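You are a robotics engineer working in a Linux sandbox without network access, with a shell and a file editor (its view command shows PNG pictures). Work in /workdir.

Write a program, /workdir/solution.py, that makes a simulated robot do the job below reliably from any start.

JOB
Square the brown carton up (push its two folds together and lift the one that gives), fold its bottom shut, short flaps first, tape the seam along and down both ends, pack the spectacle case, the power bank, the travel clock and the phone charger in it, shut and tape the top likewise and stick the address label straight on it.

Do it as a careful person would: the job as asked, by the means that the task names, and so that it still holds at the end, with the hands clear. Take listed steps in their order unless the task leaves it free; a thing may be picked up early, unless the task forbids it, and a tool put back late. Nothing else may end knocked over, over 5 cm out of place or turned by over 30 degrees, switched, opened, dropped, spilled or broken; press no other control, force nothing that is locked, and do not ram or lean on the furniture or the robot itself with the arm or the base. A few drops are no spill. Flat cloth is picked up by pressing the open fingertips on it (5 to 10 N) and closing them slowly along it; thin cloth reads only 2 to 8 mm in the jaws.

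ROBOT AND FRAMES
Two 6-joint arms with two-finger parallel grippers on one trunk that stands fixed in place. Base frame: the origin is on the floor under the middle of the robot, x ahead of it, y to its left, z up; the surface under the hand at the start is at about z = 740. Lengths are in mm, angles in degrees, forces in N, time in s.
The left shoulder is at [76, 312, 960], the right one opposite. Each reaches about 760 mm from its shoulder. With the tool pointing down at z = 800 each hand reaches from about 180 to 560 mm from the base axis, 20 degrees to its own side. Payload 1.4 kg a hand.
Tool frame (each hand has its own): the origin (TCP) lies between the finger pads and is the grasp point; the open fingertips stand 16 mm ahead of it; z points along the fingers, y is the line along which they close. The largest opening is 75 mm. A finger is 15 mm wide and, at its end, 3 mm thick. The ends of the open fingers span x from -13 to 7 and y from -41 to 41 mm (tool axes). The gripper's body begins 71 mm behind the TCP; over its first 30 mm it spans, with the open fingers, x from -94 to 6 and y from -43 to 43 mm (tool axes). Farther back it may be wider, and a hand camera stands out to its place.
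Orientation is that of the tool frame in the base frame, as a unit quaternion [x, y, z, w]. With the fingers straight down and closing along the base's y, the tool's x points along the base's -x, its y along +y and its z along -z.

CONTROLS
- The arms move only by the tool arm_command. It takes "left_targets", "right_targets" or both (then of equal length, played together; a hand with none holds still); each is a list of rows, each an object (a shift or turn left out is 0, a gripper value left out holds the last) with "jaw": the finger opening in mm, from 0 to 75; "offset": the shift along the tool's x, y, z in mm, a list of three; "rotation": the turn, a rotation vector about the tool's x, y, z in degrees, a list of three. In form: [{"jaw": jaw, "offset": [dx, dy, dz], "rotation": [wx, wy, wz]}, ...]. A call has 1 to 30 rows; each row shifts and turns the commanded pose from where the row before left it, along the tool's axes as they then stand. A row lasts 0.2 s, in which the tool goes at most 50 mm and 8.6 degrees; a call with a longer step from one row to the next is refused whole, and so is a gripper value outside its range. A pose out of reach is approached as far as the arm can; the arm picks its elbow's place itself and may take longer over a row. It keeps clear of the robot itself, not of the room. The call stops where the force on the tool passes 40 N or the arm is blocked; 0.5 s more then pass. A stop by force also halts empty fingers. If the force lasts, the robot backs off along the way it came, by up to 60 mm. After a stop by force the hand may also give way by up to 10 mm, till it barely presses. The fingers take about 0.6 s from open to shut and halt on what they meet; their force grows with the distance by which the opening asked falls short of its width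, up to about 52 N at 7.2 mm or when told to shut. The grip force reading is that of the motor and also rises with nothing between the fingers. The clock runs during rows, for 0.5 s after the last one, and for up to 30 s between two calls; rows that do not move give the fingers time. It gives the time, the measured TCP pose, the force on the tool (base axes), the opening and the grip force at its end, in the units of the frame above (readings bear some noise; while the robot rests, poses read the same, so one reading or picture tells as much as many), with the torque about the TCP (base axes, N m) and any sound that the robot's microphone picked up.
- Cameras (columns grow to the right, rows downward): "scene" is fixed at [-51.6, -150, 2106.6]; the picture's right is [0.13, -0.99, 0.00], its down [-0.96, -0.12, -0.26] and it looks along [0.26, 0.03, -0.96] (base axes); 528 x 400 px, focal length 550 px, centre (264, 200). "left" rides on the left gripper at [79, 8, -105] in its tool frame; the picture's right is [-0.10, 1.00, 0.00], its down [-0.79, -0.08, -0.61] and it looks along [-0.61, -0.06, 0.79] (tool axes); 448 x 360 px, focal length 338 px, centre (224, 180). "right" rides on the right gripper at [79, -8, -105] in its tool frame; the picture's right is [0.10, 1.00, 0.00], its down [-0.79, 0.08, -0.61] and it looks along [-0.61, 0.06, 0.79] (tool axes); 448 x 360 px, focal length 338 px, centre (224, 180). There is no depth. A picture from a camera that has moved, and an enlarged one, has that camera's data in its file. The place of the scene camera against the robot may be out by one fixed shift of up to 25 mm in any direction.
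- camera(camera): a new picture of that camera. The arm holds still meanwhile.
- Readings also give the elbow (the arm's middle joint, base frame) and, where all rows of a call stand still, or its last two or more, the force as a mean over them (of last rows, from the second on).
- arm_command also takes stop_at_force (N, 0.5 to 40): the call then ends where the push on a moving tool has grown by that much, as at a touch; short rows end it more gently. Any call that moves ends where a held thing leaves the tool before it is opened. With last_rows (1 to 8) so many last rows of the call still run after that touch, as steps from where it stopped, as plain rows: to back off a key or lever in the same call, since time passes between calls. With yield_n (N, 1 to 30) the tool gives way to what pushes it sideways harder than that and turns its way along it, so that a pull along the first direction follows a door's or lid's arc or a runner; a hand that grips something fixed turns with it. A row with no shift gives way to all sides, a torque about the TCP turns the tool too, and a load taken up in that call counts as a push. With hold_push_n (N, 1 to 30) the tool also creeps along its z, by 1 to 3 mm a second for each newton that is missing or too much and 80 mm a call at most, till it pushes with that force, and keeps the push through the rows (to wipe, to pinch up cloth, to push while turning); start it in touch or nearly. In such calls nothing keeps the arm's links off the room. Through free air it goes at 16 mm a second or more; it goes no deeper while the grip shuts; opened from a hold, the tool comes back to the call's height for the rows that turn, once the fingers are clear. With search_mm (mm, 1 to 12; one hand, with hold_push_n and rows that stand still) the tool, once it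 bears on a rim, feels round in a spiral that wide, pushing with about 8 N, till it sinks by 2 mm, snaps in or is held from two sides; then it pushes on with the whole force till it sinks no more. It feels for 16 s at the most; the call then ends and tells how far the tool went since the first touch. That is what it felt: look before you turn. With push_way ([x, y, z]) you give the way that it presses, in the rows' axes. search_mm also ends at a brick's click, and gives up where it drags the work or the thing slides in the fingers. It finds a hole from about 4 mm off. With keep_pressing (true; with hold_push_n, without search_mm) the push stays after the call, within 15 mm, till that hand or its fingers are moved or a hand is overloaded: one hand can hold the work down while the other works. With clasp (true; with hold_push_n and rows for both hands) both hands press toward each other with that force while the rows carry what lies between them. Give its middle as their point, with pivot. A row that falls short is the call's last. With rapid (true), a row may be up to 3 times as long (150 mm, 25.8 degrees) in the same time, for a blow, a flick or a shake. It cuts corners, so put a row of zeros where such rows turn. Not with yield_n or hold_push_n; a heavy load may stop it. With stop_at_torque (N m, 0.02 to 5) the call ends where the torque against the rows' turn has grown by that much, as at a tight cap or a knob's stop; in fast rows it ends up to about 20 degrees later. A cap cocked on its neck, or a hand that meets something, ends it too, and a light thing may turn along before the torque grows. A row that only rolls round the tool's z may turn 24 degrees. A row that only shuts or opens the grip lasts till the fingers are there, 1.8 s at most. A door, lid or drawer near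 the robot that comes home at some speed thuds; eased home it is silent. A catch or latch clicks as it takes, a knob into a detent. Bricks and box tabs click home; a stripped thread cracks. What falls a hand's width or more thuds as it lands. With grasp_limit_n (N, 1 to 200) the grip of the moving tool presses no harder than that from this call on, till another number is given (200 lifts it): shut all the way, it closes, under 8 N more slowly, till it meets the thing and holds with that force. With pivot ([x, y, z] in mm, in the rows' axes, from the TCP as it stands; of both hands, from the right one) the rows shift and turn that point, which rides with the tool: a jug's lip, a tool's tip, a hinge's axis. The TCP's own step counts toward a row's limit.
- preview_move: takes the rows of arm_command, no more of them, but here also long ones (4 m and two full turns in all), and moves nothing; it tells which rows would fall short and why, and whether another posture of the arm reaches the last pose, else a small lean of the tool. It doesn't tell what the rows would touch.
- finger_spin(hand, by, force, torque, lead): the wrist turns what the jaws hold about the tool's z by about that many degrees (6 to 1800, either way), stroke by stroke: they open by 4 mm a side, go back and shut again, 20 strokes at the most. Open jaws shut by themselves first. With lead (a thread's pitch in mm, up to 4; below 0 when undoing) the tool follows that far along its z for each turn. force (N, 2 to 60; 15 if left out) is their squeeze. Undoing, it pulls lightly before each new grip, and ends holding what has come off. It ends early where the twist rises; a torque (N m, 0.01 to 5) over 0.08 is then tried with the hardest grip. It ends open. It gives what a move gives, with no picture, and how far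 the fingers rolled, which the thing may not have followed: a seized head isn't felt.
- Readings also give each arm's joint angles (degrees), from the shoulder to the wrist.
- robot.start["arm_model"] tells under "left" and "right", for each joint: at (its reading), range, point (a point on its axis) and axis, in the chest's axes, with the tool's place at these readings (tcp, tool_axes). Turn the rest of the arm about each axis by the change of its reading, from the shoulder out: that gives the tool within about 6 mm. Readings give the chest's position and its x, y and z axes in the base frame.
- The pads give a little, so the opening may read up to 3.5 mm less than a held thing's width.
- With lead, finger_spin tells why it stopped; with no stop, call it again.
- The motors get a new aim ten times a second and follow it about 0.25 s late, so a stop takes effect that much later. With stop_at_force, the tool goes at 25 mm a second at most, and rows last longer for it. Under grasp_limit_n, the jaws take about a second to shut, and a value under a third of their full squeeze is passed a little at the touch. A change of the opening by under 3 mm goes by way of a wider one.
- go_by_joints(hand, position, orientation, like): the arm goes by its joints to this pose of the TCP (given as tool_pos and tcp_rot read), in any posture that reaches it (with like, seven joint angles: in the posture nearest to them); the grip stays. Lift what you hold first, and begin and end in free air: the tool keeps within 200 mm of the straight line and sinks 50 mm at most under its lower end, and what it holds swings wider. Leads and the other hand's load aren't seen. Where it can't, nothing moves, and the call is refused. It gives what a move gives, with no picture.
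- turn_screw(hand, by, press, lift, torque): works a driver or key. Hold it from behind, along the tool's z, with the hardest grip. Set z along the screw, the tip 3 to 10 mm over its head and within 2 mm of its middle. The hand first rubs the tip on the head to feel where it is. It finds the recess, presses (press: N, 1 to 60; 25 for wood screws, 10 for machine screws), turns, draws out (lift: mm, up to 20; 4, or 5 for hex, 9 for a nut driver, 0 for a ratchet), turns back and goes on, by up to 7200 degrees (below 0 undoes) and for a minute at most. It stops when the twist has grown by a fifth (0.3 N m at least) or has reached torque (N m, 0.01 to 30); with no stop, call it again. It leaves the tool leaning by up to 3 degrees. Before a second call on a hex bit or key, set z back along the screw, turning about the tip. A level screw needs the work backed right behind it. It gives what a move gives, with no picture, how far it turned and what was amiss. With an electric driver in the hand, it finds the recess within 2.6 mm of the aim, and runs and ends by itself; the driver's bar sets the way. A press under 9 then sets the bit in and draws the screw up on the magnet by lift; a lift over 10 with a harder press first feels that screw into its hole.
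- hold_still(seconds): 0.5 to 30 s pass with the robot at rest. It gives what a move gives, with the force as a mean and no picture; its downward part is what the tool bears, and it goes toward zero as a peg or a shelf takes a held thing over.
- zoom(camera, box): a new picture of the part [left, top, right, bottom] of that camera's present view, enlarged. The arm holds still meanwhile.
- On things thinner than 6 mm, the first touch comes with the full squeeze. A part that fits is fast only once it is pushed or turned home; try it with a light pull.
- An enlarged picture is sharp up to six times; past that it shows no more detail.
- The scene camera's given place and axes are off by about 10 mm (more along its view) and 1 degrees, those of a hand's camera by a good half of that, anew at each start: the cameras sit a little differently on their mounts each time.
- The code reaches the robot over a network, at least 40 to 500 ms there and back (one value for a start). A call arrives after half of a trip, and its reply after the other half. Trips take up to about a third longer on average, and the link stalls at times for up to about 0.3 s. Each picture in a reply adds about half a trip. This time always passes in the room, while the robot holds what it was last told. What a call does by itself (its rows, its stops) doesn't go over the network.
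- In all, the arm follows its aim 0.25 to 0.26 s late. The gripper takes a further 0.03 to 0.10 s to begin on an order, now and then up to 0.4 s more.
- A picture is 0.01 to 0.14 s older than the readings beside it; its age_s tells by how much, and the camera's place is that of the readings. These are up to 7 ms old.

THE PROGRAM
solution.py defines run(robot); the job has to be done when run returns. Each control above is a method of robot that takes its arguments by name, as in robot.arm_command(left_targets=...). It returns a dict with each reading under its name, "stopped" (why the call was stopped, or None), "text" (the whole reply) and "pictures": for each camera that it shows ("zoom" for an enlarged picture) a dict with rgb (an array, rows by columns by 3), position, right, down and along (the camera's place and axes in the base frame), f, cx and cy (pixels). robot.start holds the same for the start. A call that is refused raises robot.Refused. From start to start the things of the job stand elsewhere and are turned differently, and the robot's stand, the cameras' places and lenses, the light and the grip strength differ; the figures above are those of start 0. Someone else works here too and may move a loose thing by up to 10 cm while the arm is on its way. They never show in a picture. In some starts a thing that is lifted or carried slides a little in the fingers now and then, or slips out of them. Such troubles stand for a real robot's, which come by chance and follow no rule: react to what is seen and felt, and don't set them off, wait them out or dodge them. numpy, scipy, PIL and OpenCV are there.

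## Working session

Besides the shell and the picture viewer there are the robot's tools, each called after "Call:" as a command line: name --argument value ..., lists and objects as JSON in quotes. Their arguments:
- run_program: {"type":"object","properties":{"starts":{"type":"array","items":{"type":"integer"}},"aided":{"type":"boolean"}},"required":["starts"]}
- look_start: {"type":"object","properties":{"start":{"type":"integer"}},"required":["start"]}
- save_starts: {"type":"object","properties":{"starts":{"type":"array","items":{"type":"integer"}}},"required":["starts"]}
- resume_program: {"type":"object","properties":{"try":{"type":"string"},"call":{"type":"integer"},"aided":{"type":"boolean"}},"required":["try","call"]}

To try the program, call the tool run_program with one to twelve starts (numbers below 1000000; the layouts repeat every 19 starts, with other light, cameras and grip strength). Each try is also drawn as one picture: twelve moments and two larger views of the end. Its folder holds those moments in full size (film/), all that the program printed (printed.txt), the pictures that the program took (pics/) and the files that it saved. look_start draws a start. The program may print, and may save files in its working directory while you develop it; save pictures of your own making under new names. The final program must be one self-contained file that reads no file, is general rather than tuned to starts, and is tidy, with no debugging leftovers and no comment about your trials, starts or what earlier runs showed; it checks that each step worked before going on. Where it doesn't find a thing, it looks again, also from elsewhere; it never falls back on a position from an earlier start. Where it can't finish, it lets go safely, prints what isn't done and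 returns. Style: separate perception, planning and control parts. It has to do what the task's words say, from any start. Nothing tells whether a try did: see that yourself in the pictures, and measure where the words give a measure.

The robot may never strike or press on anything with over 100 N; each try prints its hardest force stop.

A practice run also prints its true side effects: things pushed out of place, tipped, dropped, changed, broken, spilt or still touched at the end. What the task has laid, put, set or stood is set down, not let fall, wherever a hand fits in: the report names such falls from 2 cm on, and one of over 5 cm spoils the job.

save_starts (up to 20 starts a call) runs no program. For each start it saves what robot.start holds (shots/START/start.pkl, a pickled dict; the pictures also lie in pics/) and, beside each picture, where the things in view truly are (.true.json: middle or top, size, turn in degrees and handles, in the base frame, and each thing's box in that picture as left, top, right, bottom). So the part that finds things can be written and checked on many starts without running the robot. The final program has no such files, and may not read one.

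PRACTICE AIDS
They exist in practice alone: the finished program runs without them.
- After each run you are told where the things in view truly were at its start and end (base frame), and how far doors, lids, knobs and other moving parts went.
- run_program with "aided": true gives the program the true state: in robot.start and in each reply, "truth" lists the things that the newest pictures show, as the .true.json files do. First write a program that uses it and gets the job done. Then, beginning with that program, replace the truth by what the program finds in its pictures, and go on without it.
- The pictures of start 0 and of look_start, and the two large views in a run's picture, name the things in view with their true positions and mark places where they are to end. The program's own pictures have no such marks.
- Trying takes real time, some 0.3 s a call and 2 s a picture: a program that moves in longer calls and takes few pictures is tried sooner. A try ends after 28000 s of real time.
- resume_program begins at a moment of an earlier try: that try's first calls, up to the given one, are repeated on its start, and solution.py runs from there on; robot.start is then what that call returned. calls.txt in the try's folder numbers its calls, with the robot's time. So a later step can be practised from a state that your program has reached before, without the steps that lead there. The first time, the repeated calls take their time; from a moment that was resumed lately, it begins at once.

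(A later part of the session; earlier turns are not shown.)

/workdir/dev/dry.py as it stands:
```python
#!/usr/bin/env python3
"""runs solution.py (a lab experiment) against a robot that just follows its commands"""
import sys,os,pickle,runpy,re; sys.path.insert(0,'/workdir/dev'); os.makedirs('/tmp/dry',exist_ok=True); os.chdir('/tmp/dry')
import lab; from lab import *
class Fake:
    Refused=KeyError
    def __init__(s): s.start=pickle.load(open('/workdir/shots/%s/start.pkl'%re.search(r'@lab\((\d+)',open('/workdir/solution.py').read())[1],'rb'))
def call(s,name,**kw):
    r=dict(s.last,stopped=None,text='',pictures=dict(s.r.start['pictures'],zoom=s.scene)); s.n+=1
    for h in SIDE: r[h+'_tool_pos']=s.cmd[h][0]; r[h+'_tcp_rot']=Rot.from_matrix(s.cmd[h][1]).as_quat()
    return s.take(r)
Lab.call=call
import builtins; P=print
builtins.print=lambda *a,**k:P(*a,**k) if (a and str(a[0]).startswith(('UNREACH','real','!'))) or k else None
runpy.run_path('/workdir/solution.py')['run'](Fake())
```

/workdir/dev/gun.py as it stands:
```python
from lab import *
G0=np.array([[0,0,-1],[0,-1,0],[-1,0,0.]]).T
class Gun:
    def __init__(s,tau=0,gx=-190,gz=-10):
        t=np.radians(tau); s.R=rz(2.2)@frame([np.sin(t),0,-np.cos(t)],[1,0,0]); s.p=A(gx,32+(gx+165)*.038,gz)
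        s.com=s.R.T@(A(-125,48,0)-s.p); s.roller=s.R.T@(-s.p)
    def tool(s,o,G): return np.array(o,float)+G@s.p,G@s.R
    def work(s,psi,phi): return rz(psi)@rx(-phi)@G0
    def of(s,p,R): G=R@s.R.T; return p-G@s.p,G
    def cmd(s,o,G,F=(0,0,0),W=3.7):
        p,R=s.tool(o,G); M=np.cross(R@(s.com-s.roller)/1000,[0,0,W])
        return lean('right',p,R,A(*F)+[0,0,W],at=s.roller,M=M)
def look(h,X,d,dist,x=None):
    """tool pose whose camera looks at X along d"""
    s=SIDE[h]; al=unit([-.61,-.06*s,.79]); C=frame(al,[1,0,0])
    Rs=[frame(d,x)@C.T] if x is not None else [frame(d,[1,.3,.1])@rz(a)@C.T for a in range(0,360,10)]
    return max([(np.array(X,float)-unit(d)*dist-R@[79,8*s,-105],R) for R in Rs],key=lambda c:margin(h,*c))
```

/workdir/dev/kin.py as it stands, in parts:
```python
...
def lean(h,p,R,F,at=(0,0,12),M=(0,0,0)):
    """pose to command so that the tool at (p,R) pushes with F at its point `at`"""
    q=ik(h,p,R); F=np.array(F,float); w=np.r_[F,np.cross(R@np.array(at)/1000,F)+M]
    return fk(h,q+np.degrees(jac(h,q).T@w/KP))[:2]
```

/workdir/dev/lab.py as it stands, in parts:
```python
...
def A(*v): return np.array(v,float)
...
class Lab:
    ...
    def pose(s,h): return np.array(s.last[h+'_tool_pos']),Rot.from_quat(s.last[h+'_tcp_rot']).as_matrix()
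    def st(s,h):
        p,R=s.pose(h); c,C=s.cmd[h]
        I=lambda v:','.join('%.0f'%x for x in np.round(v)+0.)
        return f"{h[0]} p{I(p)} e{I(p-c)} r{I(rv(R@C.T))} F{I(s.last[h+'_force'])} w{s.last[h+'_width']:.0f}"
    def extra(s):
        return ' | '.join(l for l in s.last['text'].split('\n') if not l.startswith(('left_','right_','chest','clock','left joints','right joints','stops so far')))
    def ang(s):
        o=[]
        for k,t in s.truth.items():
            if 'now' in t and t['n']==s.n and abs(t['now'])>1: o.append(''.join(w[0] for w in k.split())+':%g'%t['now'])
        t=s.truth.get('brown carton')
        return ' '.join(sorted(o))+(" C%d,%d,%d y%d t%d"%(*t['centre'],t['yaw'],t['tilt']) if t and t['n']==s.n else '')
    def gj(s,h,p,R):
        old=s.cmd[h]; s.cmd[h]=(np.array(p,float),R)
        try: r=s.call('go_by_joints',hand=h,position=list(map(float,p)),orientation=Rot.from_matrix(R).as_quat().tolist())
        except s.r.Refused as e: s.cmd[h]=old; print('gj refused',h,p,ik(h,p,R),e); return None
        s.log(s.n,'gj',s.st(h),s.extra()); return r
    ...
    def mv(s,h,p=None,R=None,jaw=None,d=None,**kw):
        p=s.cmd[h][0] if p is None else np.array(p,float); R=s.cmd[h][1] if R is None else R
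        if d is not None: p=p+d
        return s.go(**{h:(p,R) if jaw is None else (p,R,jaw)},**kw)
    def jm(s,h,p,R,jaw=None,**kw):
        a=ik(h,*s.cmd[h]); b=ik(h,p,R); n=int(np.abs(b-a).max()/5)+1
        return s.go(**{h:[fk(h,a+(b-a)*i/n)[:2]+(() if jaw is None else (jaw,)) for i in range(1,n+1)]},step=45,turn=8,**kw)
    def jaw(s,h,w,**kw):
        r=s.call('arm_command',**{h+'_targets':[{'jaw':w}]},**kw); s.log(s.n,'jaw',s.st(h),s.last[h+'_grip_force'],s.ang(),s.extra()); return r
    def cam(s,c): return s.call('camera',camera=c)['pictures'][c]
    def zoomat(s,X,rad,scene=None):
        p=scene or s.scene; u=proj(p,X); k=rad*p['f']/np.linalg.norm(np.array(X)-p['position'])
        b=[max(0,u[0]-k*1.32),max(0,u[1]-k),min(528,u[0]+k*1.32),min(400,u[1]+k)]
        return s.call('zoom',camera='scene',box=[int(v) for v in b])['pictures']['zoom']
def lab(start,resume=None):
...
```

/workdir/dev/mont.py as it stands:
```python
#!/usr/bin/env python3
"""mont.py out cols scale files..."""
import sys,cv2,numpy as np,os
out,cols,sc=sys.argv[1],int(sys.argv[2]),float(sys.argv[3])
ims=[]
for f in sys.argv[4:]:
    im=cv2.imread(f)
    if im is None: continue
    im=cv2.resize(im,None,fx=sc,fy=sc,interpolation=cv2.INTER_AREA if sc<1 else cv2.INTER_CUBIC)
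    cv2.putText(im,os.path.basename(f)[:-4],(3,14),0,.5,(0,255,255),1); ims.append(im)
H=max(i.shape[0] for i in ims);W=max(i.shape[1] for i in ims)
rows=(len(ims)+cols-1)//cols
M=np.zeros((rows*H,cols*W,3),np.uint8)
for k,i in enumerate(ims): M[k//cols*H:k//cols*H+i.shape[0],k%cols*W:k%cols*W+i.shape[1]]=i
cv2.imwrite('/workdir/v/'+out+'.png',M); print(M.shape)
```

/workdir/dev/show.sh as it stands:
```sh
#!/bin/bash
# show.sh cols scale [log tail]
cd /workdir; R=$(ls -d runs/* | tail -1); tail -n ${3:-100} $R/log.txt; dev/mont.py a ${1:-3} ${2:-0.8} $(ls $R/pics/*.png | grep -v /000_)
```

View /workdir/v/a.png

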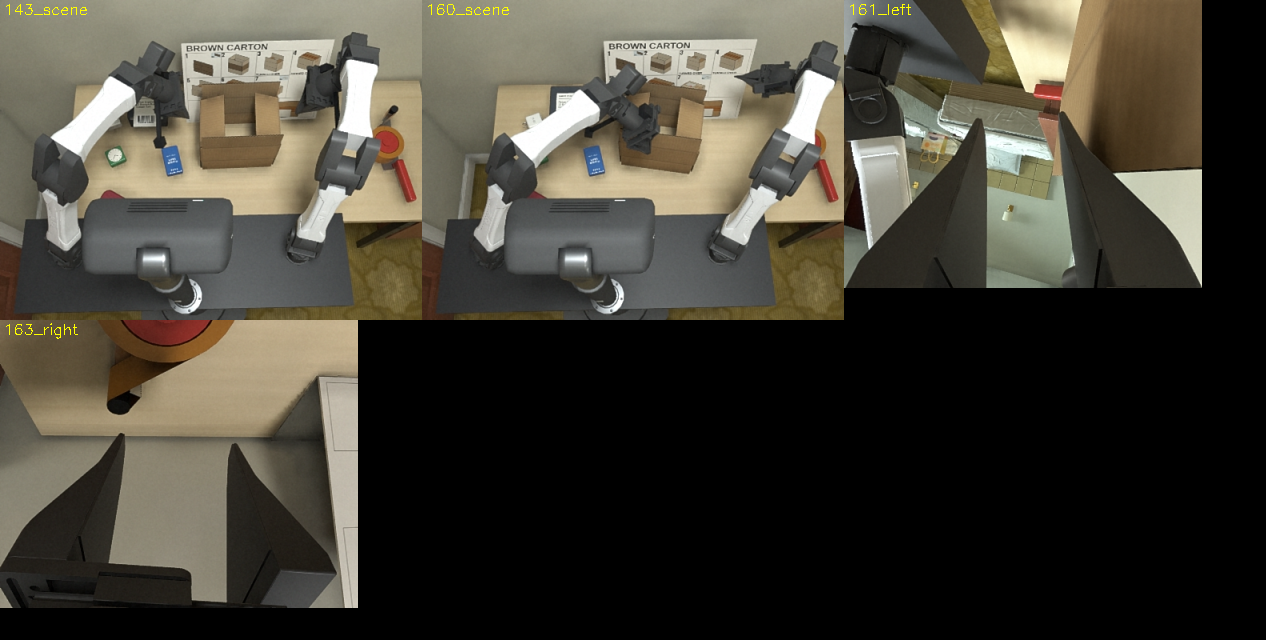

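```bash
cd /workdir; cat > solution.py <<'E'
import sys; sys.path.insert(0,'/workdir/dev')
from gun import *
@lab(9,('027_start9',105))
def run(L):
    H={'right':A(400,-267,912),'left':A(392,-46,912)}
    def at(h,a,r=52,F=0):
        s=SIDE[h]; u=A(0,-s,0); R=rx(-s*np.interp(a,[0,100,140,160],[35,20,12,5 if s>0 else -5]))@ry(-10)@DOWN
        a=np.radians(a); n=-u*np.cos(a)+[0,0,np.sin(a)]
        return lean(h,H[h]+r*(u*np.sin(a)+[0,0,np.cos(a)])+3*n-R@[2,0,16],R,-F*n)+(0,)
    def go(a,F=0,**k):
        L.go(**{h:at(h,a,F=F) for h in SIDE},step=6,**k); print(L.n,a,L.st('left'),L.st('right'),L.truth['left bottom flap']['now'],L.truth['right bottom flap']['now'])
    go(130,4);go(130,4);L.call('hold_still',seconds=20);go(130,4);go(100);go(60)
    go(100,2);go(130,4);go(145,4);go(160,4);go(130);go(100);go(60)
    L.go(**{h:(L.cmd[h][0]+[0,70*SIDE[h],50],L.cmd[h][1]) for h in SIDE}); L.call('hold_still',seconds=20); L.cam('scene'); print(L.n,L.ang())
E
dev/dry.py
```

```text
real 0 calls 121
```

Call:
resume_program --try "027_start9" --call 105 --aided true

```text
start 9: the program ran to its end; ended at 227 s after 16 calls; force stops 0; side effects: none; picture: runs/029_start9/film.png
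truly, at the start (base frame, mm): spectacle case middle [219.0, 194.0, 757.0], turned 149.0 degrees; brown carton inside top [295.0, -145.0, 818.0], turned -90.0 degrees; power bank middle [363.0, 45.0, 751.0], turned 102.0 degrees; travel clock middle [380.0, 220.0, 753.0], turned 115.0 degrees; phone charger middle [497.0, 243.0, 754.0], turned 21.0 degrees; address label middle [510.0, 120.0, 815.0], turned -90.0 degrees; brown carton left bottom flap middle [255.0, -110.0, 748.0], turned to 0.0 degrees (shut 90.0, open 0.0); brown carton left wall middle [340.0, -110.0, 748.0], turned to 2.0 degrees (shut 90.0, open 0.0); brown carton front bottom flap middle [251.0, -145.0, 742.0], turned to 0.0 degrees (shut 90.0, open 0.0); brown carton left top flap middle [425.0, -110.0, 748.0], turned to 0.0 degrees (shut 90.0, open 0.0); brown carton back wall middle [340.0, -295.0, 751.0], turned to 178.0 degrees (shut 90.0, open 0.0); brown carton back bottom flap middle [251.0, -295.0, 751.0], turned to 0.0 degrees (shut 90.0, open 0.0); brown carton front top flap middle [429.0, -145.0, 742.0], turned to 0.0 degrees (shut 90.0, open 0.0); brown carton back top flap middle [429.0, -295.0, 751.0], turned to 0.0 degrees (shut 90.0, open 0.0); carton leaflet middle [569.0, -210.0, 883.0], turned -90.0 degrees; label feeder middle [536.0, 120.0, 777.0], turned -90.0 degrees
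truly, at the end (base frame, mm): brown carton middle [340.0, -155.0, 866.0], turned -89.0 degrees; spectacle case middle [219.0, 194.0, 757.0], turned 149.0 degrees; brown carton inside top [417.0, -154.0, 911.0], turned -89.0 degrees; power bank middle [363.0, 44.0, 751.0], turned 102.0 degrees; travel clock middle [380.0, 220.0, 753.0], turned 115.0 degrees; phone charger middle [497.0, 243.0, 754.0], turned 21.0 degrees; address label middle [510.0, 120.0, 815.0], turned -90.0 degrees; brown carton left bottom flap middle [414.0, -83.0, 909.0], turned to 96.1 degrees (shut 90.0, open 0.0); brown carton right bottom flap middle [420.0, -231.0, 909.0], turned to 96.4 degrees (shut 90.0, open 0.0); brown carton left wall middle [415.0, -45.0, 866.0], turned to 87.4 degrees (shut 90.0, open 0.0); brown carton right wall middle [419.0, -269.0, 866.0], turned to 87.4 degrees (shut 90.0, open 0.0); brown carton front bottom flap middle [339.0, -155.0, 955.0], turned to -1.3 degrees (shut 90.0, open 0.0); brown carton back bottom flap middle [495.0, -159.0, 955.0], turned to -1.3 degrees (shut 90.0, open 0.0); brown carton back wall middle [494.0, -159.0, 866.0], turned to 92.6 degrees (shut 90.0, open 0.0); brown carton left top flap middle [415.0, -45.0, 782.0], turned to 0.1 degrees (shut 90.0, open 0.0); brown carton right top flap middle [419.0, -269.0, 782.0], turned to -0.6 degrees (shut 90.0, open 0.0)
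truly, parts that move: brown carton left bottom flap turns from 90 (shut) to 0 (open) degrees: 0 at the start, 0 to 158.8 on the way, 96.1 at the end; brown carton left wall turns from 90 (shut) to 0 (open) degrees: 2 at the start, 2 to 87.5 on the way, 87.4 at the end; brown carton front bottom flap turns from 90 (shut) to 0 (open) degrees: 0 at the start, -8.9 to 0.1 on the way, -1.3 at the end; brown carton left top flap turns from 90 (shut) to 0 (open) degrees: 0 at the start, 0 to 0.1 on the way, 0.1 at the end; brown carton back wall turns from 90 (shut) to 0 (open) degrees: 178 at the start, 92.5 to 178 on the way, 92.6 at the end; brown carton back bottom flap turns from 90 (shut) to 0 (open) degrees: 0 at the start, -11.7 to 0.1 on the way, -1.3 at the end; brown carton front top flap turns from 90 (shut) to 0 (open) degrees: 0 at the start, 0 to 2 on the way, 1.6 at the end; brown carton back top flap turns from 90 (shut) to 0 (open) degrees: 0 at the start, -0.2 to 1.4 on the way, 0 at the end
106 130 l p400,-78,898 e14,-17,20 r-6,-3,0 F-7,6,0 w0 r p402,-234,894 e6,9,6 r3,-2,0 F2,1,1 w0 127.7 136.0
107 130 l p399,-79,899 e13,-18,20 r-6,-3,0 F-4,3,1 w0 r p402,-235,894 e7,8,6 r3,-2,0 F0,1,1 w0 127.8 136.0
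109 130 l p399,-78,898 e13,-17,19 r-5,-3,0 F-3,3,2 w0 r p402,-235,893 e6,8,6 r3,-2,0 F0,0,1 w0 129.1 136.0
110 100 l p394,-91,915 e3,2,-6 r1,0,0 F3,-3,1 w0 r p397,-220,915 e-2,0,-6 r0,1,0 F-1,1,-2 w0 107.7 106.4
111 60 l p392,-82,946 e1,0,-9 r1,1,0 F-2,0,-1 w0 r p398,-230,948 e-1,0,-7 r-1,1,0 F-1,1,-2 w0 77.9 82.3
112 100 l p394,-83,921 e5,2,10 r-1,-1,0 F-1,5,1 w0 r p400,-227,922 e2,-2,6 r0,-1,0 F3,0,3 w0 102.1 101.1
113 130 l p395,-74,898 e8,-13,19 r-4,-2,0 F0,1,1 w0 r p400,-236,900 e4,7,12 r3,-1,0 F4,0,5 w0 133.2 132.1
114 145 l p395,-65,890 e9,-15,17 r-5,-2,0 F-3,3,2 w0 r p400,-243,890 e4,10,10 r3,-1,0 F1,0,4 w0 147.8 149.0
115 160 l p396,-57,885 e8,-18,15 r-6,-2,0 F-5,3,0 w0 r p399,-251,883 e4,12,5 r3,-1,0 F-4,1,1 w0 158.8 164.6
116 130 l p394,-85,893 e2,-1,-3 r0,0,0 F-4,3,-1 w0 r p399,-226,896 e0,4,-1 r1,1,0 F5,2,1 w0 129.4 128.1
117 100 l p392,-93,914 e0,-1,-8 r1,1,-1 F0,-1,0 w0 r p397,-219,915 e-2,2,-6 r0,1,0 F-1,0,-2 w0 107.6 106.9
118 60 l p393,-83,947 e2,0,-8 r1,1,0 F10,-8,3 w0 r p397,-230,948 e-3,1,-7 r0,1,0 F-1,0,0 w0 96.1 96.4
121 bbf:-1.3 bw:92.6 fbf:-1.3 lbf:96.1 lw:87.4 rbf:96.4 rw:87.4 C340,-155,866 y-89 t90
real 86 calls 121
```

```bash
cd /workdir
cat > solution.py <<'E'
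import sys; sys.path.insert(0,'/workdir/dev')
from gun import *
@lab(9,('029_start9',121))
def run(L):
    RR={'left':ry(-25)@rx(-42)@rz(-90)@DOWN,'right':rx(32)@rz(-90)@DOWN}
    H={'left':A(341,-150,916),'right':A(493,-165,916)}
    def at(h,a,r=52,F=0):
        s=SIDE[h]; u=A(s,0,0); R=RR[h] if s>0 else ry(np.interp(a,[0,40],[-15,0]))@RR[h]
        a=np.radians(a); n=-u*np.cos(a)+[0,0,np.sin(a)]
        return lean(h,H[h]+r*(u*np.sin(a)+[0,0,np.cos(a)])+5*n-R@[2,0,17],R,-n*F)+(0,)
    L.jm('left',at('left',-20)[0]+[0,150,20],RR['left']); L.jm('right',at('right',-20)[0]+[-60,-130,0],at('right',-20)[1]); L.mv('right',d=[60,0,0])
    for a,F in((-20,0),(0,0),(10,4),(30,7),(50,7),(70,7),(90,8),(100,12),(100,12),(70,0),(40,0),(10,0)):
        L.go(**{h:at(h,a,F=F) for h in SIDE},step=8,wait=15*(a==100)); print(L.n,a,L.st('left'),L.st('right'),L.ang())
    L.go(**{h:(L.cmd[h][0]+[0,150*SIDE[h],0],L.cmd[h][1]) for h in SIDE}); L.cam('scene'); print(L.n,L.ang())
E
dev/dry.py
```

```text
real 0 calls 138
```

Call:
resume_program --try "029_start9" --call 121 --aided true

```text
start 9: the program ran to its end; ended at 268 s after 17 calls; force stops 0; side effects: none; picture: runs/030_start9/film.png
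truly, at the start (base frame, mm): spectacle case middle [219.0, 194.0, 757.0], turned 149.0 degrees; brown carton inside top [295.0, -145.0, 818.0], turned -90.0 degrees; power bank middle [363.0, 45.0, 751.0], turned 102.0 degrees; travel clock middle [380.0, 220.0, 753.0], turned 115.0 degrees; phone charger middle [497.0, 243.0, 754.0], turned 21.0 degrees; address label middle [510.0, 120.0, 815.0], turned -90.0 degrees; brown carton left bottom flap middle [255.0, -110.0, 748.0], turned to 0.0 degrees (shut 90.0, open 0.0); brown carton left wall middle [340.0, -110.0, 748.0], turned to 2.0 degrees (shut 90.0, open 0.0); brown carton front bottom flap middle [251.0, -145.0, 742.0], turned to 0.0 degrees (shut 90.0, open 0.0); brown carton left top flap middle [425.0, -110.0, 748.0], turned to 0.0 degrees (shut 90.0, open 0.0); brown carton back wall middle [340.0, -295.0, 751.0], turned to 178.0 degrees (shut 90.0, open 0.0); brown carton back bottom flap middle [251.0, -295.0, 751.0], turned to 0.0 degrees (shut 90.0, open 0.0); brown carton front top flap middle [429.0, -145.0, 742.0], turned to 0.0 degrees (shut 90.0, open 0.0); brown carton back top flap middle [429.0, -295.0, 751.0], turned to 0.0 degrees (shut 90.0, open 0.0); carton leaflet middle [569.0, -210.0, 883.0], turned -90.0 degrees; label feeder middle [536.0, 120.0, 777.0], turned -90.0 degrees
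truly, at the end (base frame, mm): brown carton middle [346.0, -93.0, 866.0], turned -89.0 degrees; spectacle case middle [219.0, 194.0, 757.0], turned 149.0 degrees; brown carton inside top [423.0, -92.0, 911.0], turned -89.0 degrees; power bank middle [362.0, 48.0, 751.0], turned 99.0 degrees; phone charger middle [497.0, 243.0, 754.0], turned 21.0 degrees; address label middle [510.0, 120.0, 815.0], turned -90.0 degrees; brown carton front bottom flap middle [357.0, -93.0, 954.0], turned to 16.5 degrees (shut 90.0, open 0.0); brown carton left bottom flap middle [422.0, -17.0, 914.0], turned to 88.5 degrees (shut 90.0, open 0.0); brown carton left wall middle [421.0, 21.0, 866.0], turned to 90.5 degrees (shut 90.0, open 0.0); brown carton back bottom flap middle [470.0, -90.0, 940.0], turned to 52.5 degrees (shut 90.0, open 0.0); brown carton right wall middle [425.0, -203.0, 866.0], turned to 90.5 degrees (shut 90.0, open 0.0); brown carton right bottom flap middle [424.0, -165.0, 913.0], turned to 91.0 degrees (shut 90.0, open 0.0); carton leaflet middle [574.0, -209.0, 883.0], turned -89.0 degrees; brown carton back wall middle [500.0, -89.0, 866.0], turned to 89.5 degrees (shut 90.0, open 0.0); brown carton front top flap middle [346.0, -93.0, 778.0], turned to -1.2 degrees (shut 90.0, open 0.0); brown carton right top flap middle [425.0, -203.0, 782.0], turned to -0.5 degrees (shut 90.0, open 0.0)
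truly, parts that move: brown carton left bottom flap turns from 90 (shut) to 0 (open) degrees: 0 at the start, 0 to 158.8 on the way, 88.5 at the end; brown carton left wall turns from 90 (shut) to 0 (open) degrees: 2 at the start, 2 to 92.4 on the way, 90.5 at the end; brown carton front bottom flap turns from 90 (shut) to 0 (open) degrees: 0 at the start, -1.4 to 36.6 on the way, 16.5 at the end; brown carton left top flap turns from 90 (shut) to 0 (open) degrees: 0 at the start, 0 to 0 on the way, 0 at the end; brown carton back wall turns from 90 (shut) to 0 (open) degrees: 178 at the start, 87.6 to 178 on the way, 89.5 at the end; brown carton back bottom flap turns from 90 (shut) to 0 (open) degrees: 0 at the start, -1.3 to 90.3 on the way, 52.5 at the end; brown carton front top flap turns from 90 (shut) to 0 (open) degrees: 0 at the start, -7.8 to 2 on the way, -1.2 at the end; brown carton back top flap turns from 90 (shut) to 0 (open) degrees: 0 at the start, 0 to 0 on the way, 0 at the end
125 -20 l p317,-136,976 e4,5,0 r0,0,0 F-2,6,-2 w0 r p514,-178,973 e2,-2,-3 r0,0,0 F7,-2,1 w0 bw:91.9 fbf:-1.3 ftf:1.5 lbf:88.7 lw:88.1 rbf:91.1 rw:88.1 C322,-112,866 y-79 t90
126 0 l p324,-140,980 e-6,0,-1 r0,1,-1 F-4,4,-2 w0 r p500,-178,979 e5,-2,-2 r0,-1,0 F8,-2,1 w0 bbf:2.6 bw:90.6 fbf:1.6 ftf:1.3 lbf:88.6 lw:89.4 rbf:91.1 rw:89.4 C318,-111,866 y-81 t90
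127 10 l p337,-136,979 e-24,-3,-5 r0,4,-3 F-10,10,-1 w0 r p483,-178,977 e17,-5,3 r0,-4,-1 F1,-1,-1 w0 bbf:12.4 bw:87.6 fbf:9 lbf:88.6 lw:92.4 rbf:91.1 rw:92.4 C325,-107,866 y-84 t90
128 30 l p354,-134,974 e-30,-14,11 r-2,4,-5 F-12,9,2 w0 r p474,-182,973 e37,-5,14 r0,-11,-2 F2,0,1 w0 bbf:19.8 bw:87.6 fbf:24.9 lbf:88.6 lw:92.4 rbf:91.1 rw:92.4 C329,-106,866 y-86 t90
129 50 l p357,-140,960 e-27,-25,25 r-5,2,-5 F-8,1,5 w0 r p469,-182,970 e39,-1,27 r3,-12,-2 F8,-3,6 w0 bbf:27.1 bw:87.6 fbf:36.6 lbf:88.6 lw:92.4 rbf:91.1 rw:92.4 C329,-106,866 y-86 t90
130 70 l p350,-147,946 e-27,-35,39 r-8,1,-6 F-8,0,9 w0 r p465,-181,958 e38,4,34 r4,-11,-2 F8,-1,8 w0 bbf:43.3 bw:87.6 fbf:32.7 ftf:-4 lbf:88.6 rbf:91 rw:92.4 C333,-106,866 y-86 t90
131 90 l p349,-144,927 e-12,-37,54 r-9,-2,-4 F-6,-1,12 w0 r p463,-181,940 e31,8,36 r6,-9,-1 F4,0,7 w0 bbf:74.1 bw:87.6 fbf:23.9 ftf:-5 lbf:89.3 rbf:91 rw:92.4 C346,-99,866 y-88 t90
132 100 l p352,-144,925 e17,-56,89 r-15,-8,-3 F-8,3,17 w0 r p466,-181,928 e27,16,46 r8,-8,0 F0,1,8 w0 bbf:90.3 bw:87.6 fbf:23 ftf:-7.7 lbf:90 rbf:91 rw:92.4 C350,-99,866 y-88 t90
133 100 l p352,-144,925 e18,-56,89 r-15,-8,-3 F-7,3,17 w0 r p466,-181,928 e27,16,46 r8,-9,0 F0,0,10 w0 bbf:90.3 bw:87.6 fbf:23 ftf:-7.8 lbf:90 rbf:91 rw:92.4 C350,-99,866 y-88 t90
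134 70 l p360,-142,937 e-23,-1,-14 r1,5,-3 F-8,5,-3 w0 r p456,-178,953 e10,-3,1 r0,-2,-1 F0,0,-1 w0 bbf:72.6 bw:88.1 fbf:16.7 ftf:-1.4 lbf:89.2 rbf:91 rw:91.9 C355,-96,873 y-89 t93
135 40 l p366,-138,958 e1,3,-13 r1,1,-1 F2,-2,-4 w0 r p464,-178,975 e0,-3,3 r0,0,-1 F-7,1,-1 w0 bbf:56.9 bw:89.4 fbf:16.6 ftf:-1.4 lbf:88.7 rbf:91 rw:90.6 C359,-93,880 y-89 t95
136 10 l p347,-142,976 e7,-2,-4 r0,0,0 F4,-5,1 w0 r p488,-178,978 e2,-2,-4 r0,1,0 F7,-2,1 w0 bbf:52.5 bw:89.5 fbf:16.5 ftf:-1.2 lbf:88.5 rbf:91 rw:90.5 C346,-93,866 y-89 t90
138 bbf:52.5 bw:89.5 fbf:16.5 ftf:-1.2 lbf:88.5 lw:90.5 rbf:91 rw:90.5 C346,-93,866 y-89 t90
real 49 calls 138
```

```bash
cd /workdir
cat > solution.py <<'E'
import sys; sys.path.insert(0,'/workdir/dev')
from gun import *
@lab(9,('030_start9',138))
def run(L):
    RL=rx(-42)@rz(-90)@DOWN; RR=rx(32)@rz(-90)@DOWN
    def l(x,z,F=(0,0,0),y=-35,**k):
        L.go(left=lean('left',A(x-21,y,z)-RL@[2,0,17],RL,F)+(36,),step=8,**k); print(L.n,L.st('left'),L.ang())
    def r(x,z,F=(0,0,0),y=-150,**k):
        L.go(right=lean('right',A(x,y,z)-RR@[2,0,17],RR,F),step=8,**k); print(L.n,L.st('right'),L.ang())
    L.mv('left',d=[-30,0,0]); l(335,968); l(358,968)
    L.mv('right',A(480,-300,990),RR); r(475,965); r(455,948); r(445,925,(0,0,-8)); r(445,920,(0,0,-18))
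    l(375,966,(5,0,-2)); l(392,955,(4,0,-5)); l(405,935,(1,0,-7)); l(410,921,(0,0,-7)); l(444,921,(3,0,-7)); l(444,920,(0,0,-16),wait=10)
    r(445,921); L.mv('right',d=[0,-150,60]); L.cam('scene'); L.cam('left'); print(L.n,L.st('left'),L.ang())
    g=Gun(15,-195,-8); o=A(363,-634,769)+rz(9)@[141.5,-51,0]; p,R=g.tool(o,rz(9))
    L.gj('right',p+[0,0,130],R)
    L.mv('right',p+[0,0,40],jaw=60); L.mv('right',p+[0,4,0],step=6,wait=2); L.jaw('right',0); L.mv('right',d=[0,0,250],step=20); print(L.n,L.st('right'))
E
dev/dry.py
```

```text
UNREACH 142 ('right', array([ 480., -300.,  990.]), array([-16.6,  43.2,  54.2,  92.8,  59.5,  70.6]))
UNREACH 143 ('right', array([ 479.7, -292.3,  989.4]), array([-15.7,  42.1,  56.1,  91.3,  59.3,  71.7]))
UNREACH 154 ('right', array([ 445. , -310.7,  994.4]), array([-19.5,  35. ,  66.9,  89.9,  60. ,  67.4]))
real 0 calls 161
```

Call:
resume_program --try "030_start9" --call 138 --aided true

```text
start 9: the program ran to its end; ended at 311 s after 23 calls; force stops 0; side effects: lost carton front bottom is still touched; lost gun is still touched; picture: runs/031_start9/film.png
truly, at the start (base frame, mm): spectacle case middle [219.0, 194.0, 757.0], turned 149.0 degrees; brown carton inside top [295.0, -145.0, 818.0], turned -90.0 degrees; power bank middle [363.0, 45.0, 751.0], turned 102.0 degrees; travel clock middle [380.0, 220.0, 753.0], turned 115.0 degrees; phone charger middle [497.0, 243.0, 754.0], turned 21.0 degrees; address label middle [510.0, 120.0, 815.0], turned -90.0 degrees; brown carton left bottom flap middle [255.0, -110.0, 748.0], turned to 0.0 degrees (shut 90.0, open 0.0); brown carton left wall middle [340.0, -110.0, 748.0], turned to 2.0 degrees (shut 90.0, open 0.0); brown carton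 front bottom flap middle [251.0, -145.0, 742.0], turned to 0.0 degrees (shut 90.0, open 0.0); brown carton left top flap middle [425.0, -110.0, 748.0], turned to 0.0 degrees (shut 90.0, open 0.0); brown carton back wall middle [340.0, -295.0, 751.0], turned to 178.0 degrees (shut 90.0, open 0.0); brown carton back bottom flap middle [251.0, -295.0, 751.0], turned to 0.0 degrees (shut 90.0, open 0.0); brown carton front top flap middle [429.0, -145.0, 742.0], turned to 0.0 degrees (shut 90.0, open 0.0); brown carton back top flap middle [429.0, -295.0, 751.0], turned to 0.0 degrees (shut 90.0, open 0.0); carton leaflet middle [569.0, -210.0, 883.0], turned -90.0 degrees; label feeder middle [536.0, 120.0, 777.0], turned -90.0 degrees
truly, at the end (base frame, mm): brown carton middle [359.0, -90.0, 866.0], turned -93.0 degrees; spectacle case middle [219.0, 194.0, 757.0], turned 149.0 degrees; brown carton inside top [436.0, -95.0, 910.0], turned -93.0 degrees; power bank middle [362.0, 49.0, 751.0], turned 99.0 degrees; travel clock middle [380.0, 220.0, 753.0], turned 115.0 degrees; address label middle [510.0, 120.0, 815.0], turned -90.0 degrees; brown carton left bottom flap middle [441.0, -20.0, 911.0], turned to 91.5 degrees (shut 90.0, open 0.0); brown carton front bottom flap middle [397.0, -92.0, 916.0], turned to 90.4 degrees (shut 90.0, open 0.0); red tape gun middle [352.0, -628.0, 992.0], turned 12.0 degrees; brown carton left wall middle [442.0, 18.0, 866.0], turned to 90.8 degrees (shut 90.0, open 0.0); brown carton back bottom flap middle [482.0, -95.0, 939.0], turned to 53.3 degrees (shut 90.0, open 0.0); brown carton right bottom flap middle [431.0, -167.0, 911.0], turned to 92.2 degrees (shut 90.0, open 0.0); brown carton back wall middle [512.0,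 -97.0, 865.0], turned to 89.2 degrees (shut 90.0, open 0.0); brown carton front top flap middle [355.0, -90.0, 778.0], turned to -4.4 degrees (shut 90.0, open 0.0); brown carton right wall middle [429.0, -205.0, 866.0], turned to 90.8 degrees (shut 90.0, open 0.0); brown carton back top flap middle [504.0, -96.0, 777.0], turned to 11.5 degrees (shut 90.0, open 0.0)
truly, parts that move: brown carton left bottom flap turns from 90 (shut) to 0 (open) degrees: 0 at the start, 0 to 96.1 on the way, 91.5 at the end; brown carton left wall turns from 90 (shut) to 0 (open) degrees: 2 at the start, 2 to 92.4 on the way, 90.8 at the end; brown carton front bottom flap turns from 90 (shut) to 0 (open) degrees: 0 at the start, -1.3 to 90.4 on the way, 90.4 at the end; brown carton left top flap turns from 90 (shut) to 0 (open) degrees: 0 at the start, 0 to 0.7 on the way, 0.7 at the end; brown carton back wall turns from 90 (shut) to 0 (open) degrees: 178 at the start, 87.6 to 178 on the way, 89.2 at the end; brown carton back bottom flap turns from 90 (shut) to 0 (open) degrees: 0 at the start, -1.3 to 90.4 on the way, 53.3 at the end; brown carton front top flap turns from 90 (shut) to 0 (open) degrees: 0 at the start, -7.8 to 1.5 on the way, -4.4 at the end; brown carton back top flap turns from 90 (shut) to 0 (open) degrees: 0 at the start, 0 to 11.5 on the way, 11.5 at the end
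140 l p316,-23,983 e2,2,1 r0,-1,-1 F-6,3,-3 w36 bbf:52.5 bw:89.5 fbf:16.5 ftf:-1.2 lbf:88.5 lw:90.5 rbf:91 rw:90.5 C346,-93,866 y-89 t90
141 l p339,-23,983 e2,2,1 r0,0,0 F-7,3,-3 w36 bbf:52.5 bw:89.5 fbf:16.5 ftf:-1.2 lbf:88.5 lw:90.5 rbf:91 rw:90.5 C346,-93,866 y-89 t90
UNREACH 142 ('right', array([ 480., -300.,  990.]), array([-16.6,  43.2,  54.2,  92.8,  59.5,  70.6]))
UNREACH 143 ('right', array([ 479.7, -292.3,  989.4]), array([-15.7,  42.1,  56.1,  91.3,  59.3,  71.7]))
143 r p477,-169,970 e2,-8,-8 r0,-2,0 F6,-1,1 w0 bbf:52.5 btf:1.8 bw:89.5 fbf:16.5 lbf:88.5 lw:90.5 rbf:91 rw:90.5 C346,-93,866 y-89 t90
144 r p462,-169,957 e7,-8,-4 r0,-4,0 F8,-1,2 w0 bbf:53.3 bw:89.5 fbf:16.5 lbf:88.5 lw:90.5 rbf:91 rw:90.5 C340,-93,866 y-92 t90
145 r p455,-170,930 e18,4,24 r5,-7,0 F4,0,9 w0 bbf:90.3 bw:89.5 fbf:16.5 lbf:90 lw:90.5 rbf:91 rw:90.5 C340,-93,866 y-92 t90
146 r p454,-171,928 e33,22,63 r13,-12,-1 F2,-2,18 w0 bbf:90.3 bw:89.5 fbf:16.5 lbf:90 lw:90.5 rbf:91 rw:90.5 C340,-93,866 y-92 t90
147 l p364,-21,979 e-19,-1,0 r0,4,-2 F-3,1,1 w36 bbf:90.3 btf:6.9 bw:89.2 fbf:26.6 lbf:90 lw:90.8 rbf:91 rw:90.8 C352,-90,867 y-93 t90
148 l p376,-22,972 e-13,-9,20 r-3,1,-2 F-7,2,6 w36 bbf:90.3 btf:7.7 bw:89.2 fbf:39.9 lbf:90 lw:90.8 rbf:90.9 rw:90.8 C354,-90,866 y-93 t90
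149 l p380,-23,953 e2,-16,35 r-5,-2,-2 F-3,-1,10 w36 bbf:90.3 btf:7.8 bw:89.2 fbf:60 lbf:90 lw:90.8 rbf:90.9 rw:90.8 C354,-90,866 y-93 t90
150 l p383,-24,937 e8,-18,34 r-5,-4,-2 F-1,0,9 w36 bbf:90.3 bw:89.2 fbf:81.8 lbf:90 lw:90.8 rbf:90.9 rw:90.8 C354,-90,866 y-93 t90
151 l p412,-24,932 e-18,-17,26 r-5,3,-3 F-9,2,6 w36 bbf:90.4 bw:89.2 fbf:90.4 lbf:90.6 lw:90.8 rbf:90.9 rw:90.8 C359,-90,866 y-93 t90
152 l p411,-23,929 e23,-41,67 r-13,-7,-3 F-2,-2,16 w36 bbf:90.4 bw:89.2 fbf:90.4 lbf:91.4 lw:90.8 rbf:91.7 rw:90.8 C359,-90,866 y-93 t90
153 r p467,-168,938 e22,-7,4 r1,-8,-1 F4,-1,1 w0 bbf:81.4 bw:89.2 fbf:90.4 lbf:91.5 lw:90.8 rbf:92.1 rw:90.8 C359,-90,866 y-93 t90
UNREACH 154 ('right', array([ 445. , -310.7,  994.4]), array([-19.5,  35. ,  66.9,  89.9,  60. ,  67.4]))
156 l p410,-23,929 e22,-41,67 r-13,-7,-3 F-3,0,16 w36 bbf:53.3 btf:11.2 bw:89.2 fbf:90.4 ftf:-4.3 lbf:91.5 lw:90.8 rbf:92.2 rw:90.8 C358,-90,866 y-93 t90
161 r p308,-659,994 e-6,-1,-17 r1,3,0 F-2,6,-8 w22
real 32 calls 161
```

```bash
cd /workdir; cat > solution.py <<'E'
import sys; sys.path.insert(0,'/workdir/dev')
from gun import *
@lab(9,('031_start9',151))
def run(L):
    RL=rx(-42)@rz(-90)@DOWN; RR=rx(32)@rz(-90)@DOWN
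    def l(x,z,F=(0,0,0),y=-25,**k):
        L.go(left=lean('left',A(x-21,y,z)-RL@[2,0,17],RL,F)+(36,),step=8,**k); print(L.n,L.st('left'),L.ang())
    l(462,921,(3,0,-6)); l(460,920,(0,0,-18),wait=10)
    L.mv('right',A(460,-170,945),RR); L.mv('right',d=[-30,-150,30]); L.cam('scene'); print(L.n,L.st('left'),L.ang())
    W=A(*L.truth['right wall']['centre']); psi=L.truth['brown carton']['yaw']+90
    g=Gun(15,-195,-8); o=A(363,-634,769)+rz(9)@[141.5,-51,0]; p,R=g.tool(o,rz(9))
    L.gj('right',p+[0,0,130],R)
    L.mv('right',p+[0,0,40],jaw=60); L.mv('right',p+[0,4,0],step=6,wait=2); L.jaw('right',0); L.mv('right',d=[0,0,250],step=20); print(L.n,L.st('right'))
    g=Gun(15,-195,-4)
    def at(y,z,phi,F=(0,0,0)): return g.cmd(A(W[0],W[1],0)+rz(psi)@[0,y-2,z],g.work(psi,phi),rz(psi)@F)
    def go(*a,**k):
        L.go(right=at(*a),step=6,turn=3,**k); print(L.n,L.st('right'),g.of(*L.pose('right'))[0],L.ang(),L.extra())
    L.jm('right',*at(-150,880,-10)); go(-30,872,-10); go(-12,872,-10); go(-12,872,-10,(0,5,0),wait=3); L.cam('left')
    go(-12,895,-10,(0,4,0));go(-12,918,-10,(0,3,0));go(-8,927,0,(0,2,-2));go(5,930,10,(0,2,-5)); L.cam('left')
    go(40,930,10,(0,2,-5));go(80,930,10,(0,2,-5)); L.cam('left'); go(80,950,10); go(70,980,10);L.cam('left'); L.zoomat(W+[0,50,50],150)
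E
dev/dry.py
```

```text
real 0 calls 179
```

Call:
resume_program --try "031_start9" --call 151 --aided true

```text
start 9: the program ran to its end; ended at 346 s after 28 calls; force stops 0; side effects: lost carton back bottom is still touched; lost carton front bottom is still touched; lost gun is still touched; picture: runs/032_start9/film.png
truly, at the start (base frame, mm): spectacle case middle [219.0, 194.0, 757.0], turned 149.0 degrees; brown carton inside top [295.0, -145.0, 818.0], turned -90.0 degrees; power bank middle [363.0, 45.0, 751.0], turned 102.0 degrees; travel clock middle [380.0, 220.0, 753.0], turned 115.0 degrees; phone charger middle [497.0, 243.0, 754.0], turned 21.0 degrees; address label middle [510.0, 120.0, 815.0], turned -90.0 degrees; brown carton left bottom flap middle [255.0, -110.0, 748.0], turned to 0.0 degrees (shut 90.0, open 0.0); brown carton left wall middle [340.0, -110.0, 748.0], turned to 2.0 degrees (shut 90.0, open 0.0); brown carton front bottom flap middle [251.0, -145.0, 742.0], turned to 0.0 degrees (shut 90.0, open 0.0); brown carton left top flap middle [425.0, -110.0, 748.0], turned to 0.0 degrees (shut 90.0, open 0.0); brown carton back wall middle [340.0, -295.0, 751.0], turned to 178.0 degrees (shut 90.0, open 0.0); brown carton back bottom flap middle [251.0, -295.0, 751.0], turned to 0.0 degrees (shut 90.0, open 0.0); brown carton front top flap middle [429.0, -145.0, 742.0], turned to 0.0 degrees (shut 90.0, open 0.0); brown carton back top flap middle [429.0, -295.0, 751.0], turned to 0.0 degrees (shut 90.0, open 0.0); carton leaflet middle [569.0, -210.0, 883.0], turned -90.0 degrees; label feeder middle [536.0, 120.0, 777.0], turned -90.0 degrees
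truly, at the end (base frame, mm): brown carton middle [357.0, -88.0, 866.0], turned -94.0 degrees; spectacle case middle [219.0, 194.0, 757.0], turned 149.0 degrees; brown carton inside top [434.0, -93.0, 910.0], turned -94.0 degrees; power bank middle [362.0, 50.0, 751.0], turned 100.0 degrees; travel clock middle [380.0, 220.0, 753.0], turned 115.0 degrees; address label middle [510.0, 120.0, 815.0], turned -90.0 degrees; brown carton left bottom flap middle [439.0, -19.0, 909.0], turned to 95.1 degrees (shut 90.0, open 0.0); red tape gun middle [433.0, -157.0, 1122.0], turned -88.0 degrees; brown carton front bottom flap middle [395.0, -91.0, 917.0], turned to 90.4 degrees (shut 90.0, open 0.0); brown carton left wall middle [441.0, 19.0, 866.0], turned to 90.7 degrees (shut 90.0, open 0.0); brown carton back bottom flap middle [472.0, -94.0, 916.0], turned to 90.6 degrees (shut 90.0, open 0.0); brown carton left top flap middle [440.0, 19.0, 781.0], turned to 0.7 degrees (shut 90.0, open 0.0); brown carton front top flap middle [354.0, -88.0, 778.0], turned to -2.7 degrees (shut 90.0, open 0.0); brown carton right wall middle [426.0, -204.0, 866.0], turned to 90.7 degrees (shut 90.0, open 0.0); brown carton right top flap middle [425.0, -204.0, 781.0], turned to -0.5 degrees (shut 90.0, open 0.0); label feeder middle [536.0, 120.0, 777.0], turned -90.0 degrees
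truly, parts that move: brown carton left bottom flap turns from 90 (shut) to 0 (open) degrees: 0 at the start, 0 to 95.1 on the way, 95.1 at the end; brown carton left wall turns from 90 (shut) to 0 (open) degrees: 2 at the start, 2 to 90.8 on the way, 90.7 at the end; brown carton front bottom flap turns from 90 (shut) to 0 (open) degrees: 0 at the start, 0 to 90.5 on the way, 90.4 at the end; brown carton left top flap turns from 90 (shut) to 0 (open) degrees: 0 at the start, 0 to 0.7 on the way, 0.7 at the end; brown carton back wall turns from 90 (shut) to 0 (open) degrees: 178 at the start, 89.2 to 178 on the way, 89.3 at the end; brown carton back bottom flap turns from 90 (shut) to 0 (open) degrees: 0 at the start, 0 to 90.6 on the way, 90.6 at the end; brown carton front top flap turns from 90 (shut) to 0 (open) degrees: 0 at the start, -5.3 to 0 on the way, -2.7 at the end; brown carton back top flap turns from 90 (shut) to 0 (open) degrees: 0 at the start, 0 to 12.1 on the way, 10.5 at the end
152 l p433,-19,932 e-18,-19,22 r-4,3,-2 F-8,0,3 w36 bbf:90.4 btf:12.1 bw:89.2 fbf:88.8 ftf:-4.7 lbf:90.7 rbf:90.9 rw:90.8 C360,-90,866 y-93 t91
153 l p430,-18,928 e31,-49,74 r-15,-9,-2 F1,-3,18 w36 bbf:90.6 btf:12 bw:89.2 fbf:90.5 ftf:-4.5 lbf:95.1 rbf:93.6 rw:90.8 C359,-90,866 y-93 t90
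156 l p428,-17,928 e29,-49,74 r-15,-9,-3 F0,-1,18 w36 bbf:90.6 btf:10.3 bw:89.2 fbf:90.3 ftf:-2.9 lbf:95.1 rbf:93.6 rw:90.8 C357,-90,866 y-93 t90
161 r p306,-659,994 e-7,0,-18 r1,3,0 F-1,5,-8 w22
164 r p427,-302,1055 e-7,-1,-38 r0,8,0 F1,-2,-4 w22 [ 423.  -238.9  868.1] bbf:90.6 btf:10.4 bw:89.3 fbf:90.3 ftf:-2.9 lbf:95.1 rbf:93.6 rw:90.7 C357,-90,866 y-93 t90 
165 r p426,-284,1055 e-8,-1,-37 r-1,8,0 F1,-2,-4 w22 [ 422.3 -219.6  868.5] bbf:90.6 btf:10.4 bw:89.3 fbf:90.3 ftf:-2.9 lbf:95.1 rbf:93.6 rw:90.7 C357,-90,866 y-93 t90 
166 r p426,-275,1056 e-7,-23,-43 r-6,8,-4 F1,-3,-4 w22 [ 421.6 -204.   871.8] bbf:90.6 btf:10.4 bw:89.3 fbf:90.3 ftf:-2.9 lbf:95.1 rbf:93.6 rw:90.7 C357,-89,866 y-93 t90 
168 r p427,-275,1071 e-6,-17,-49 r-5,9,-3 F0,-3,-8 w22 [ 420.9 -204.4  886.8] bbf:90.6 btf:10.4 bw:89.3 fbf:90.3 ftf:-2.8 lbf:95.1 lw:90.7 rbf:93.6 rw:90.7 C357,-89,866 y-93 t90 
169 r p427,-276,1095 e-5,-11,-47 r-3,9,-2 F0,-3,-8 w22 [ 421.1 -204.9  910.7] bbf:90.6 btf:10.4 bw:89.3 fbf:90.3 ftf:-2.8 lbf:95.1 lw:90.7 rbf:93.6 rw:90.7 C357,-89,866 y-93 t90 
170 r p425,-240,1103 e-8,-7,-37 r-2,7,-1 F-3,-3,-9 w22 [ 411.7 -204.6  909.5] bbf:90.6 btf:10.4 bw:89.3 fbf:90.3 ftf:-2.8 lbf:95.1 lw:90.7 rbf:93.6 rw:90.7 C357,-89,866 y-93 t90 
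171 r p424,-197,1090 e-8,-11,-33 r-4,6,-1 F-1,-4,-6 w22 [ 398.  -203.   894.6] bbf:90.6 btf:10.4 bw:89.3 fbf:90.3 ftf:-2.8 lbf:95.1 lw:90.7 rbf:93.6 rw:90.7 C357,-89,866 y-93 t90 
173 r p424,-178,1088 e-9,-27,-35 r-8,7,-3 F-3,-7,-6 w22 [ 395.6 -198.7  894.2] bbf:90.6 btf:10.4 bw:89.3 fbf:90.3 ftf:-2.8 lbf:95.1 lw:90.7 rbf:93.6 rw:90.7 C357,-89,866 y-93 t90 
174 r p424,-157,1086 e-12,-47,-39 r-14,8,-5 F-2,-10,-7 w22 [ 390.  -196.7  895.3] bbf:90.6 btf:10.4 bw:89.2 fbf:90.4 ftf:-2.7 lbf:95.1 lw:90.8 rbf:93.6 rw:90.8 C357,-89,866 y-94 t90 
176 r p434,-125,1140 e-3,0,-31 r-3,5,1 F-2,-2,-8 w22 [ 427.1 -132.1  942.6] bbf:90.6 btf:10.5 bw:89.3 fbf:90.4 ftf:-2.7 lbf:95.1 lw:90.7 rbf:93.6 rw:90.7 C357,-88,866 y-94 t90 
177 r p435,-131,1170 e-1,5,-31 r-3,5,1 F-2,0,-8 w22 [ 427.7 -136.1  972.3] bbf:90.6 btf:10.5 bw:89.3 fbf:90.4 ftf:-2.7 lbf:95.1 lw:90.7 rbf:93.6 rw:90.7 C357,-88,866 y-94 t90 
real 115 calls 179
```

```bash
cd /workdir; dev/show.sh 3 0.9 0
```

```text
(720, 1425, 3)
```

View /workdir/v/a.png

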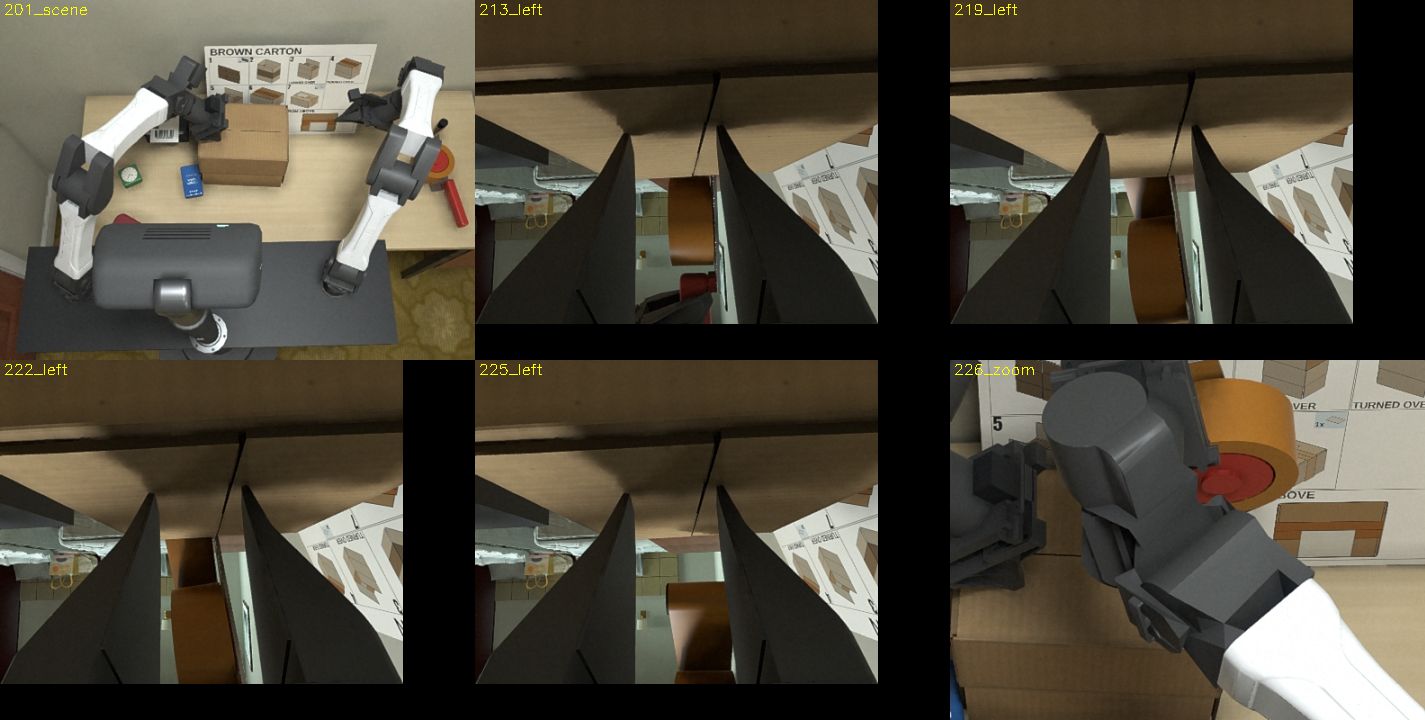

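```bash
cd /workdir; ls runs/032_start9 runs/032_start9/film; python3 - <<'E'
import cv2,numpy as np
a=cv2.imread('runs/032_start9/film.png'); print(a.shape)
b=cv2.imread('runs/024_start9/pics/043_zoom.png')[80:160,110:290]; b=cv2.resize(b,None,fx=4,fy=4,interpolation=cv2.INTER_CUBIC); b=np.clip(b*2.,0,255).astype(np.uint8)
a=a[-int(a.shape[0]*.42):]
M=np.zeros((a.shape[0]+b.shape[0],a.shape[1],3),np.uint8); M[:a.shape[0]]=a; M[a.shape[0]:,:b.shape[1]]=b
cv2.imwrite('v/a.png',M)
E
```

```text
runs/032_start9:
calls.txt
film
film.png
hist.pkl
log.txt
pics
printed.txt
solution.py

runs/032_start9/film:
00_267s.png
01_283s.png
02_283s.png
03_299s.png
04_299s.png
05_301s.png
06_301s.png
07_317s.png
08_317s.png
09_334s.png
10_334s.png
11_346s.png
(1000, 1280, 3)
```

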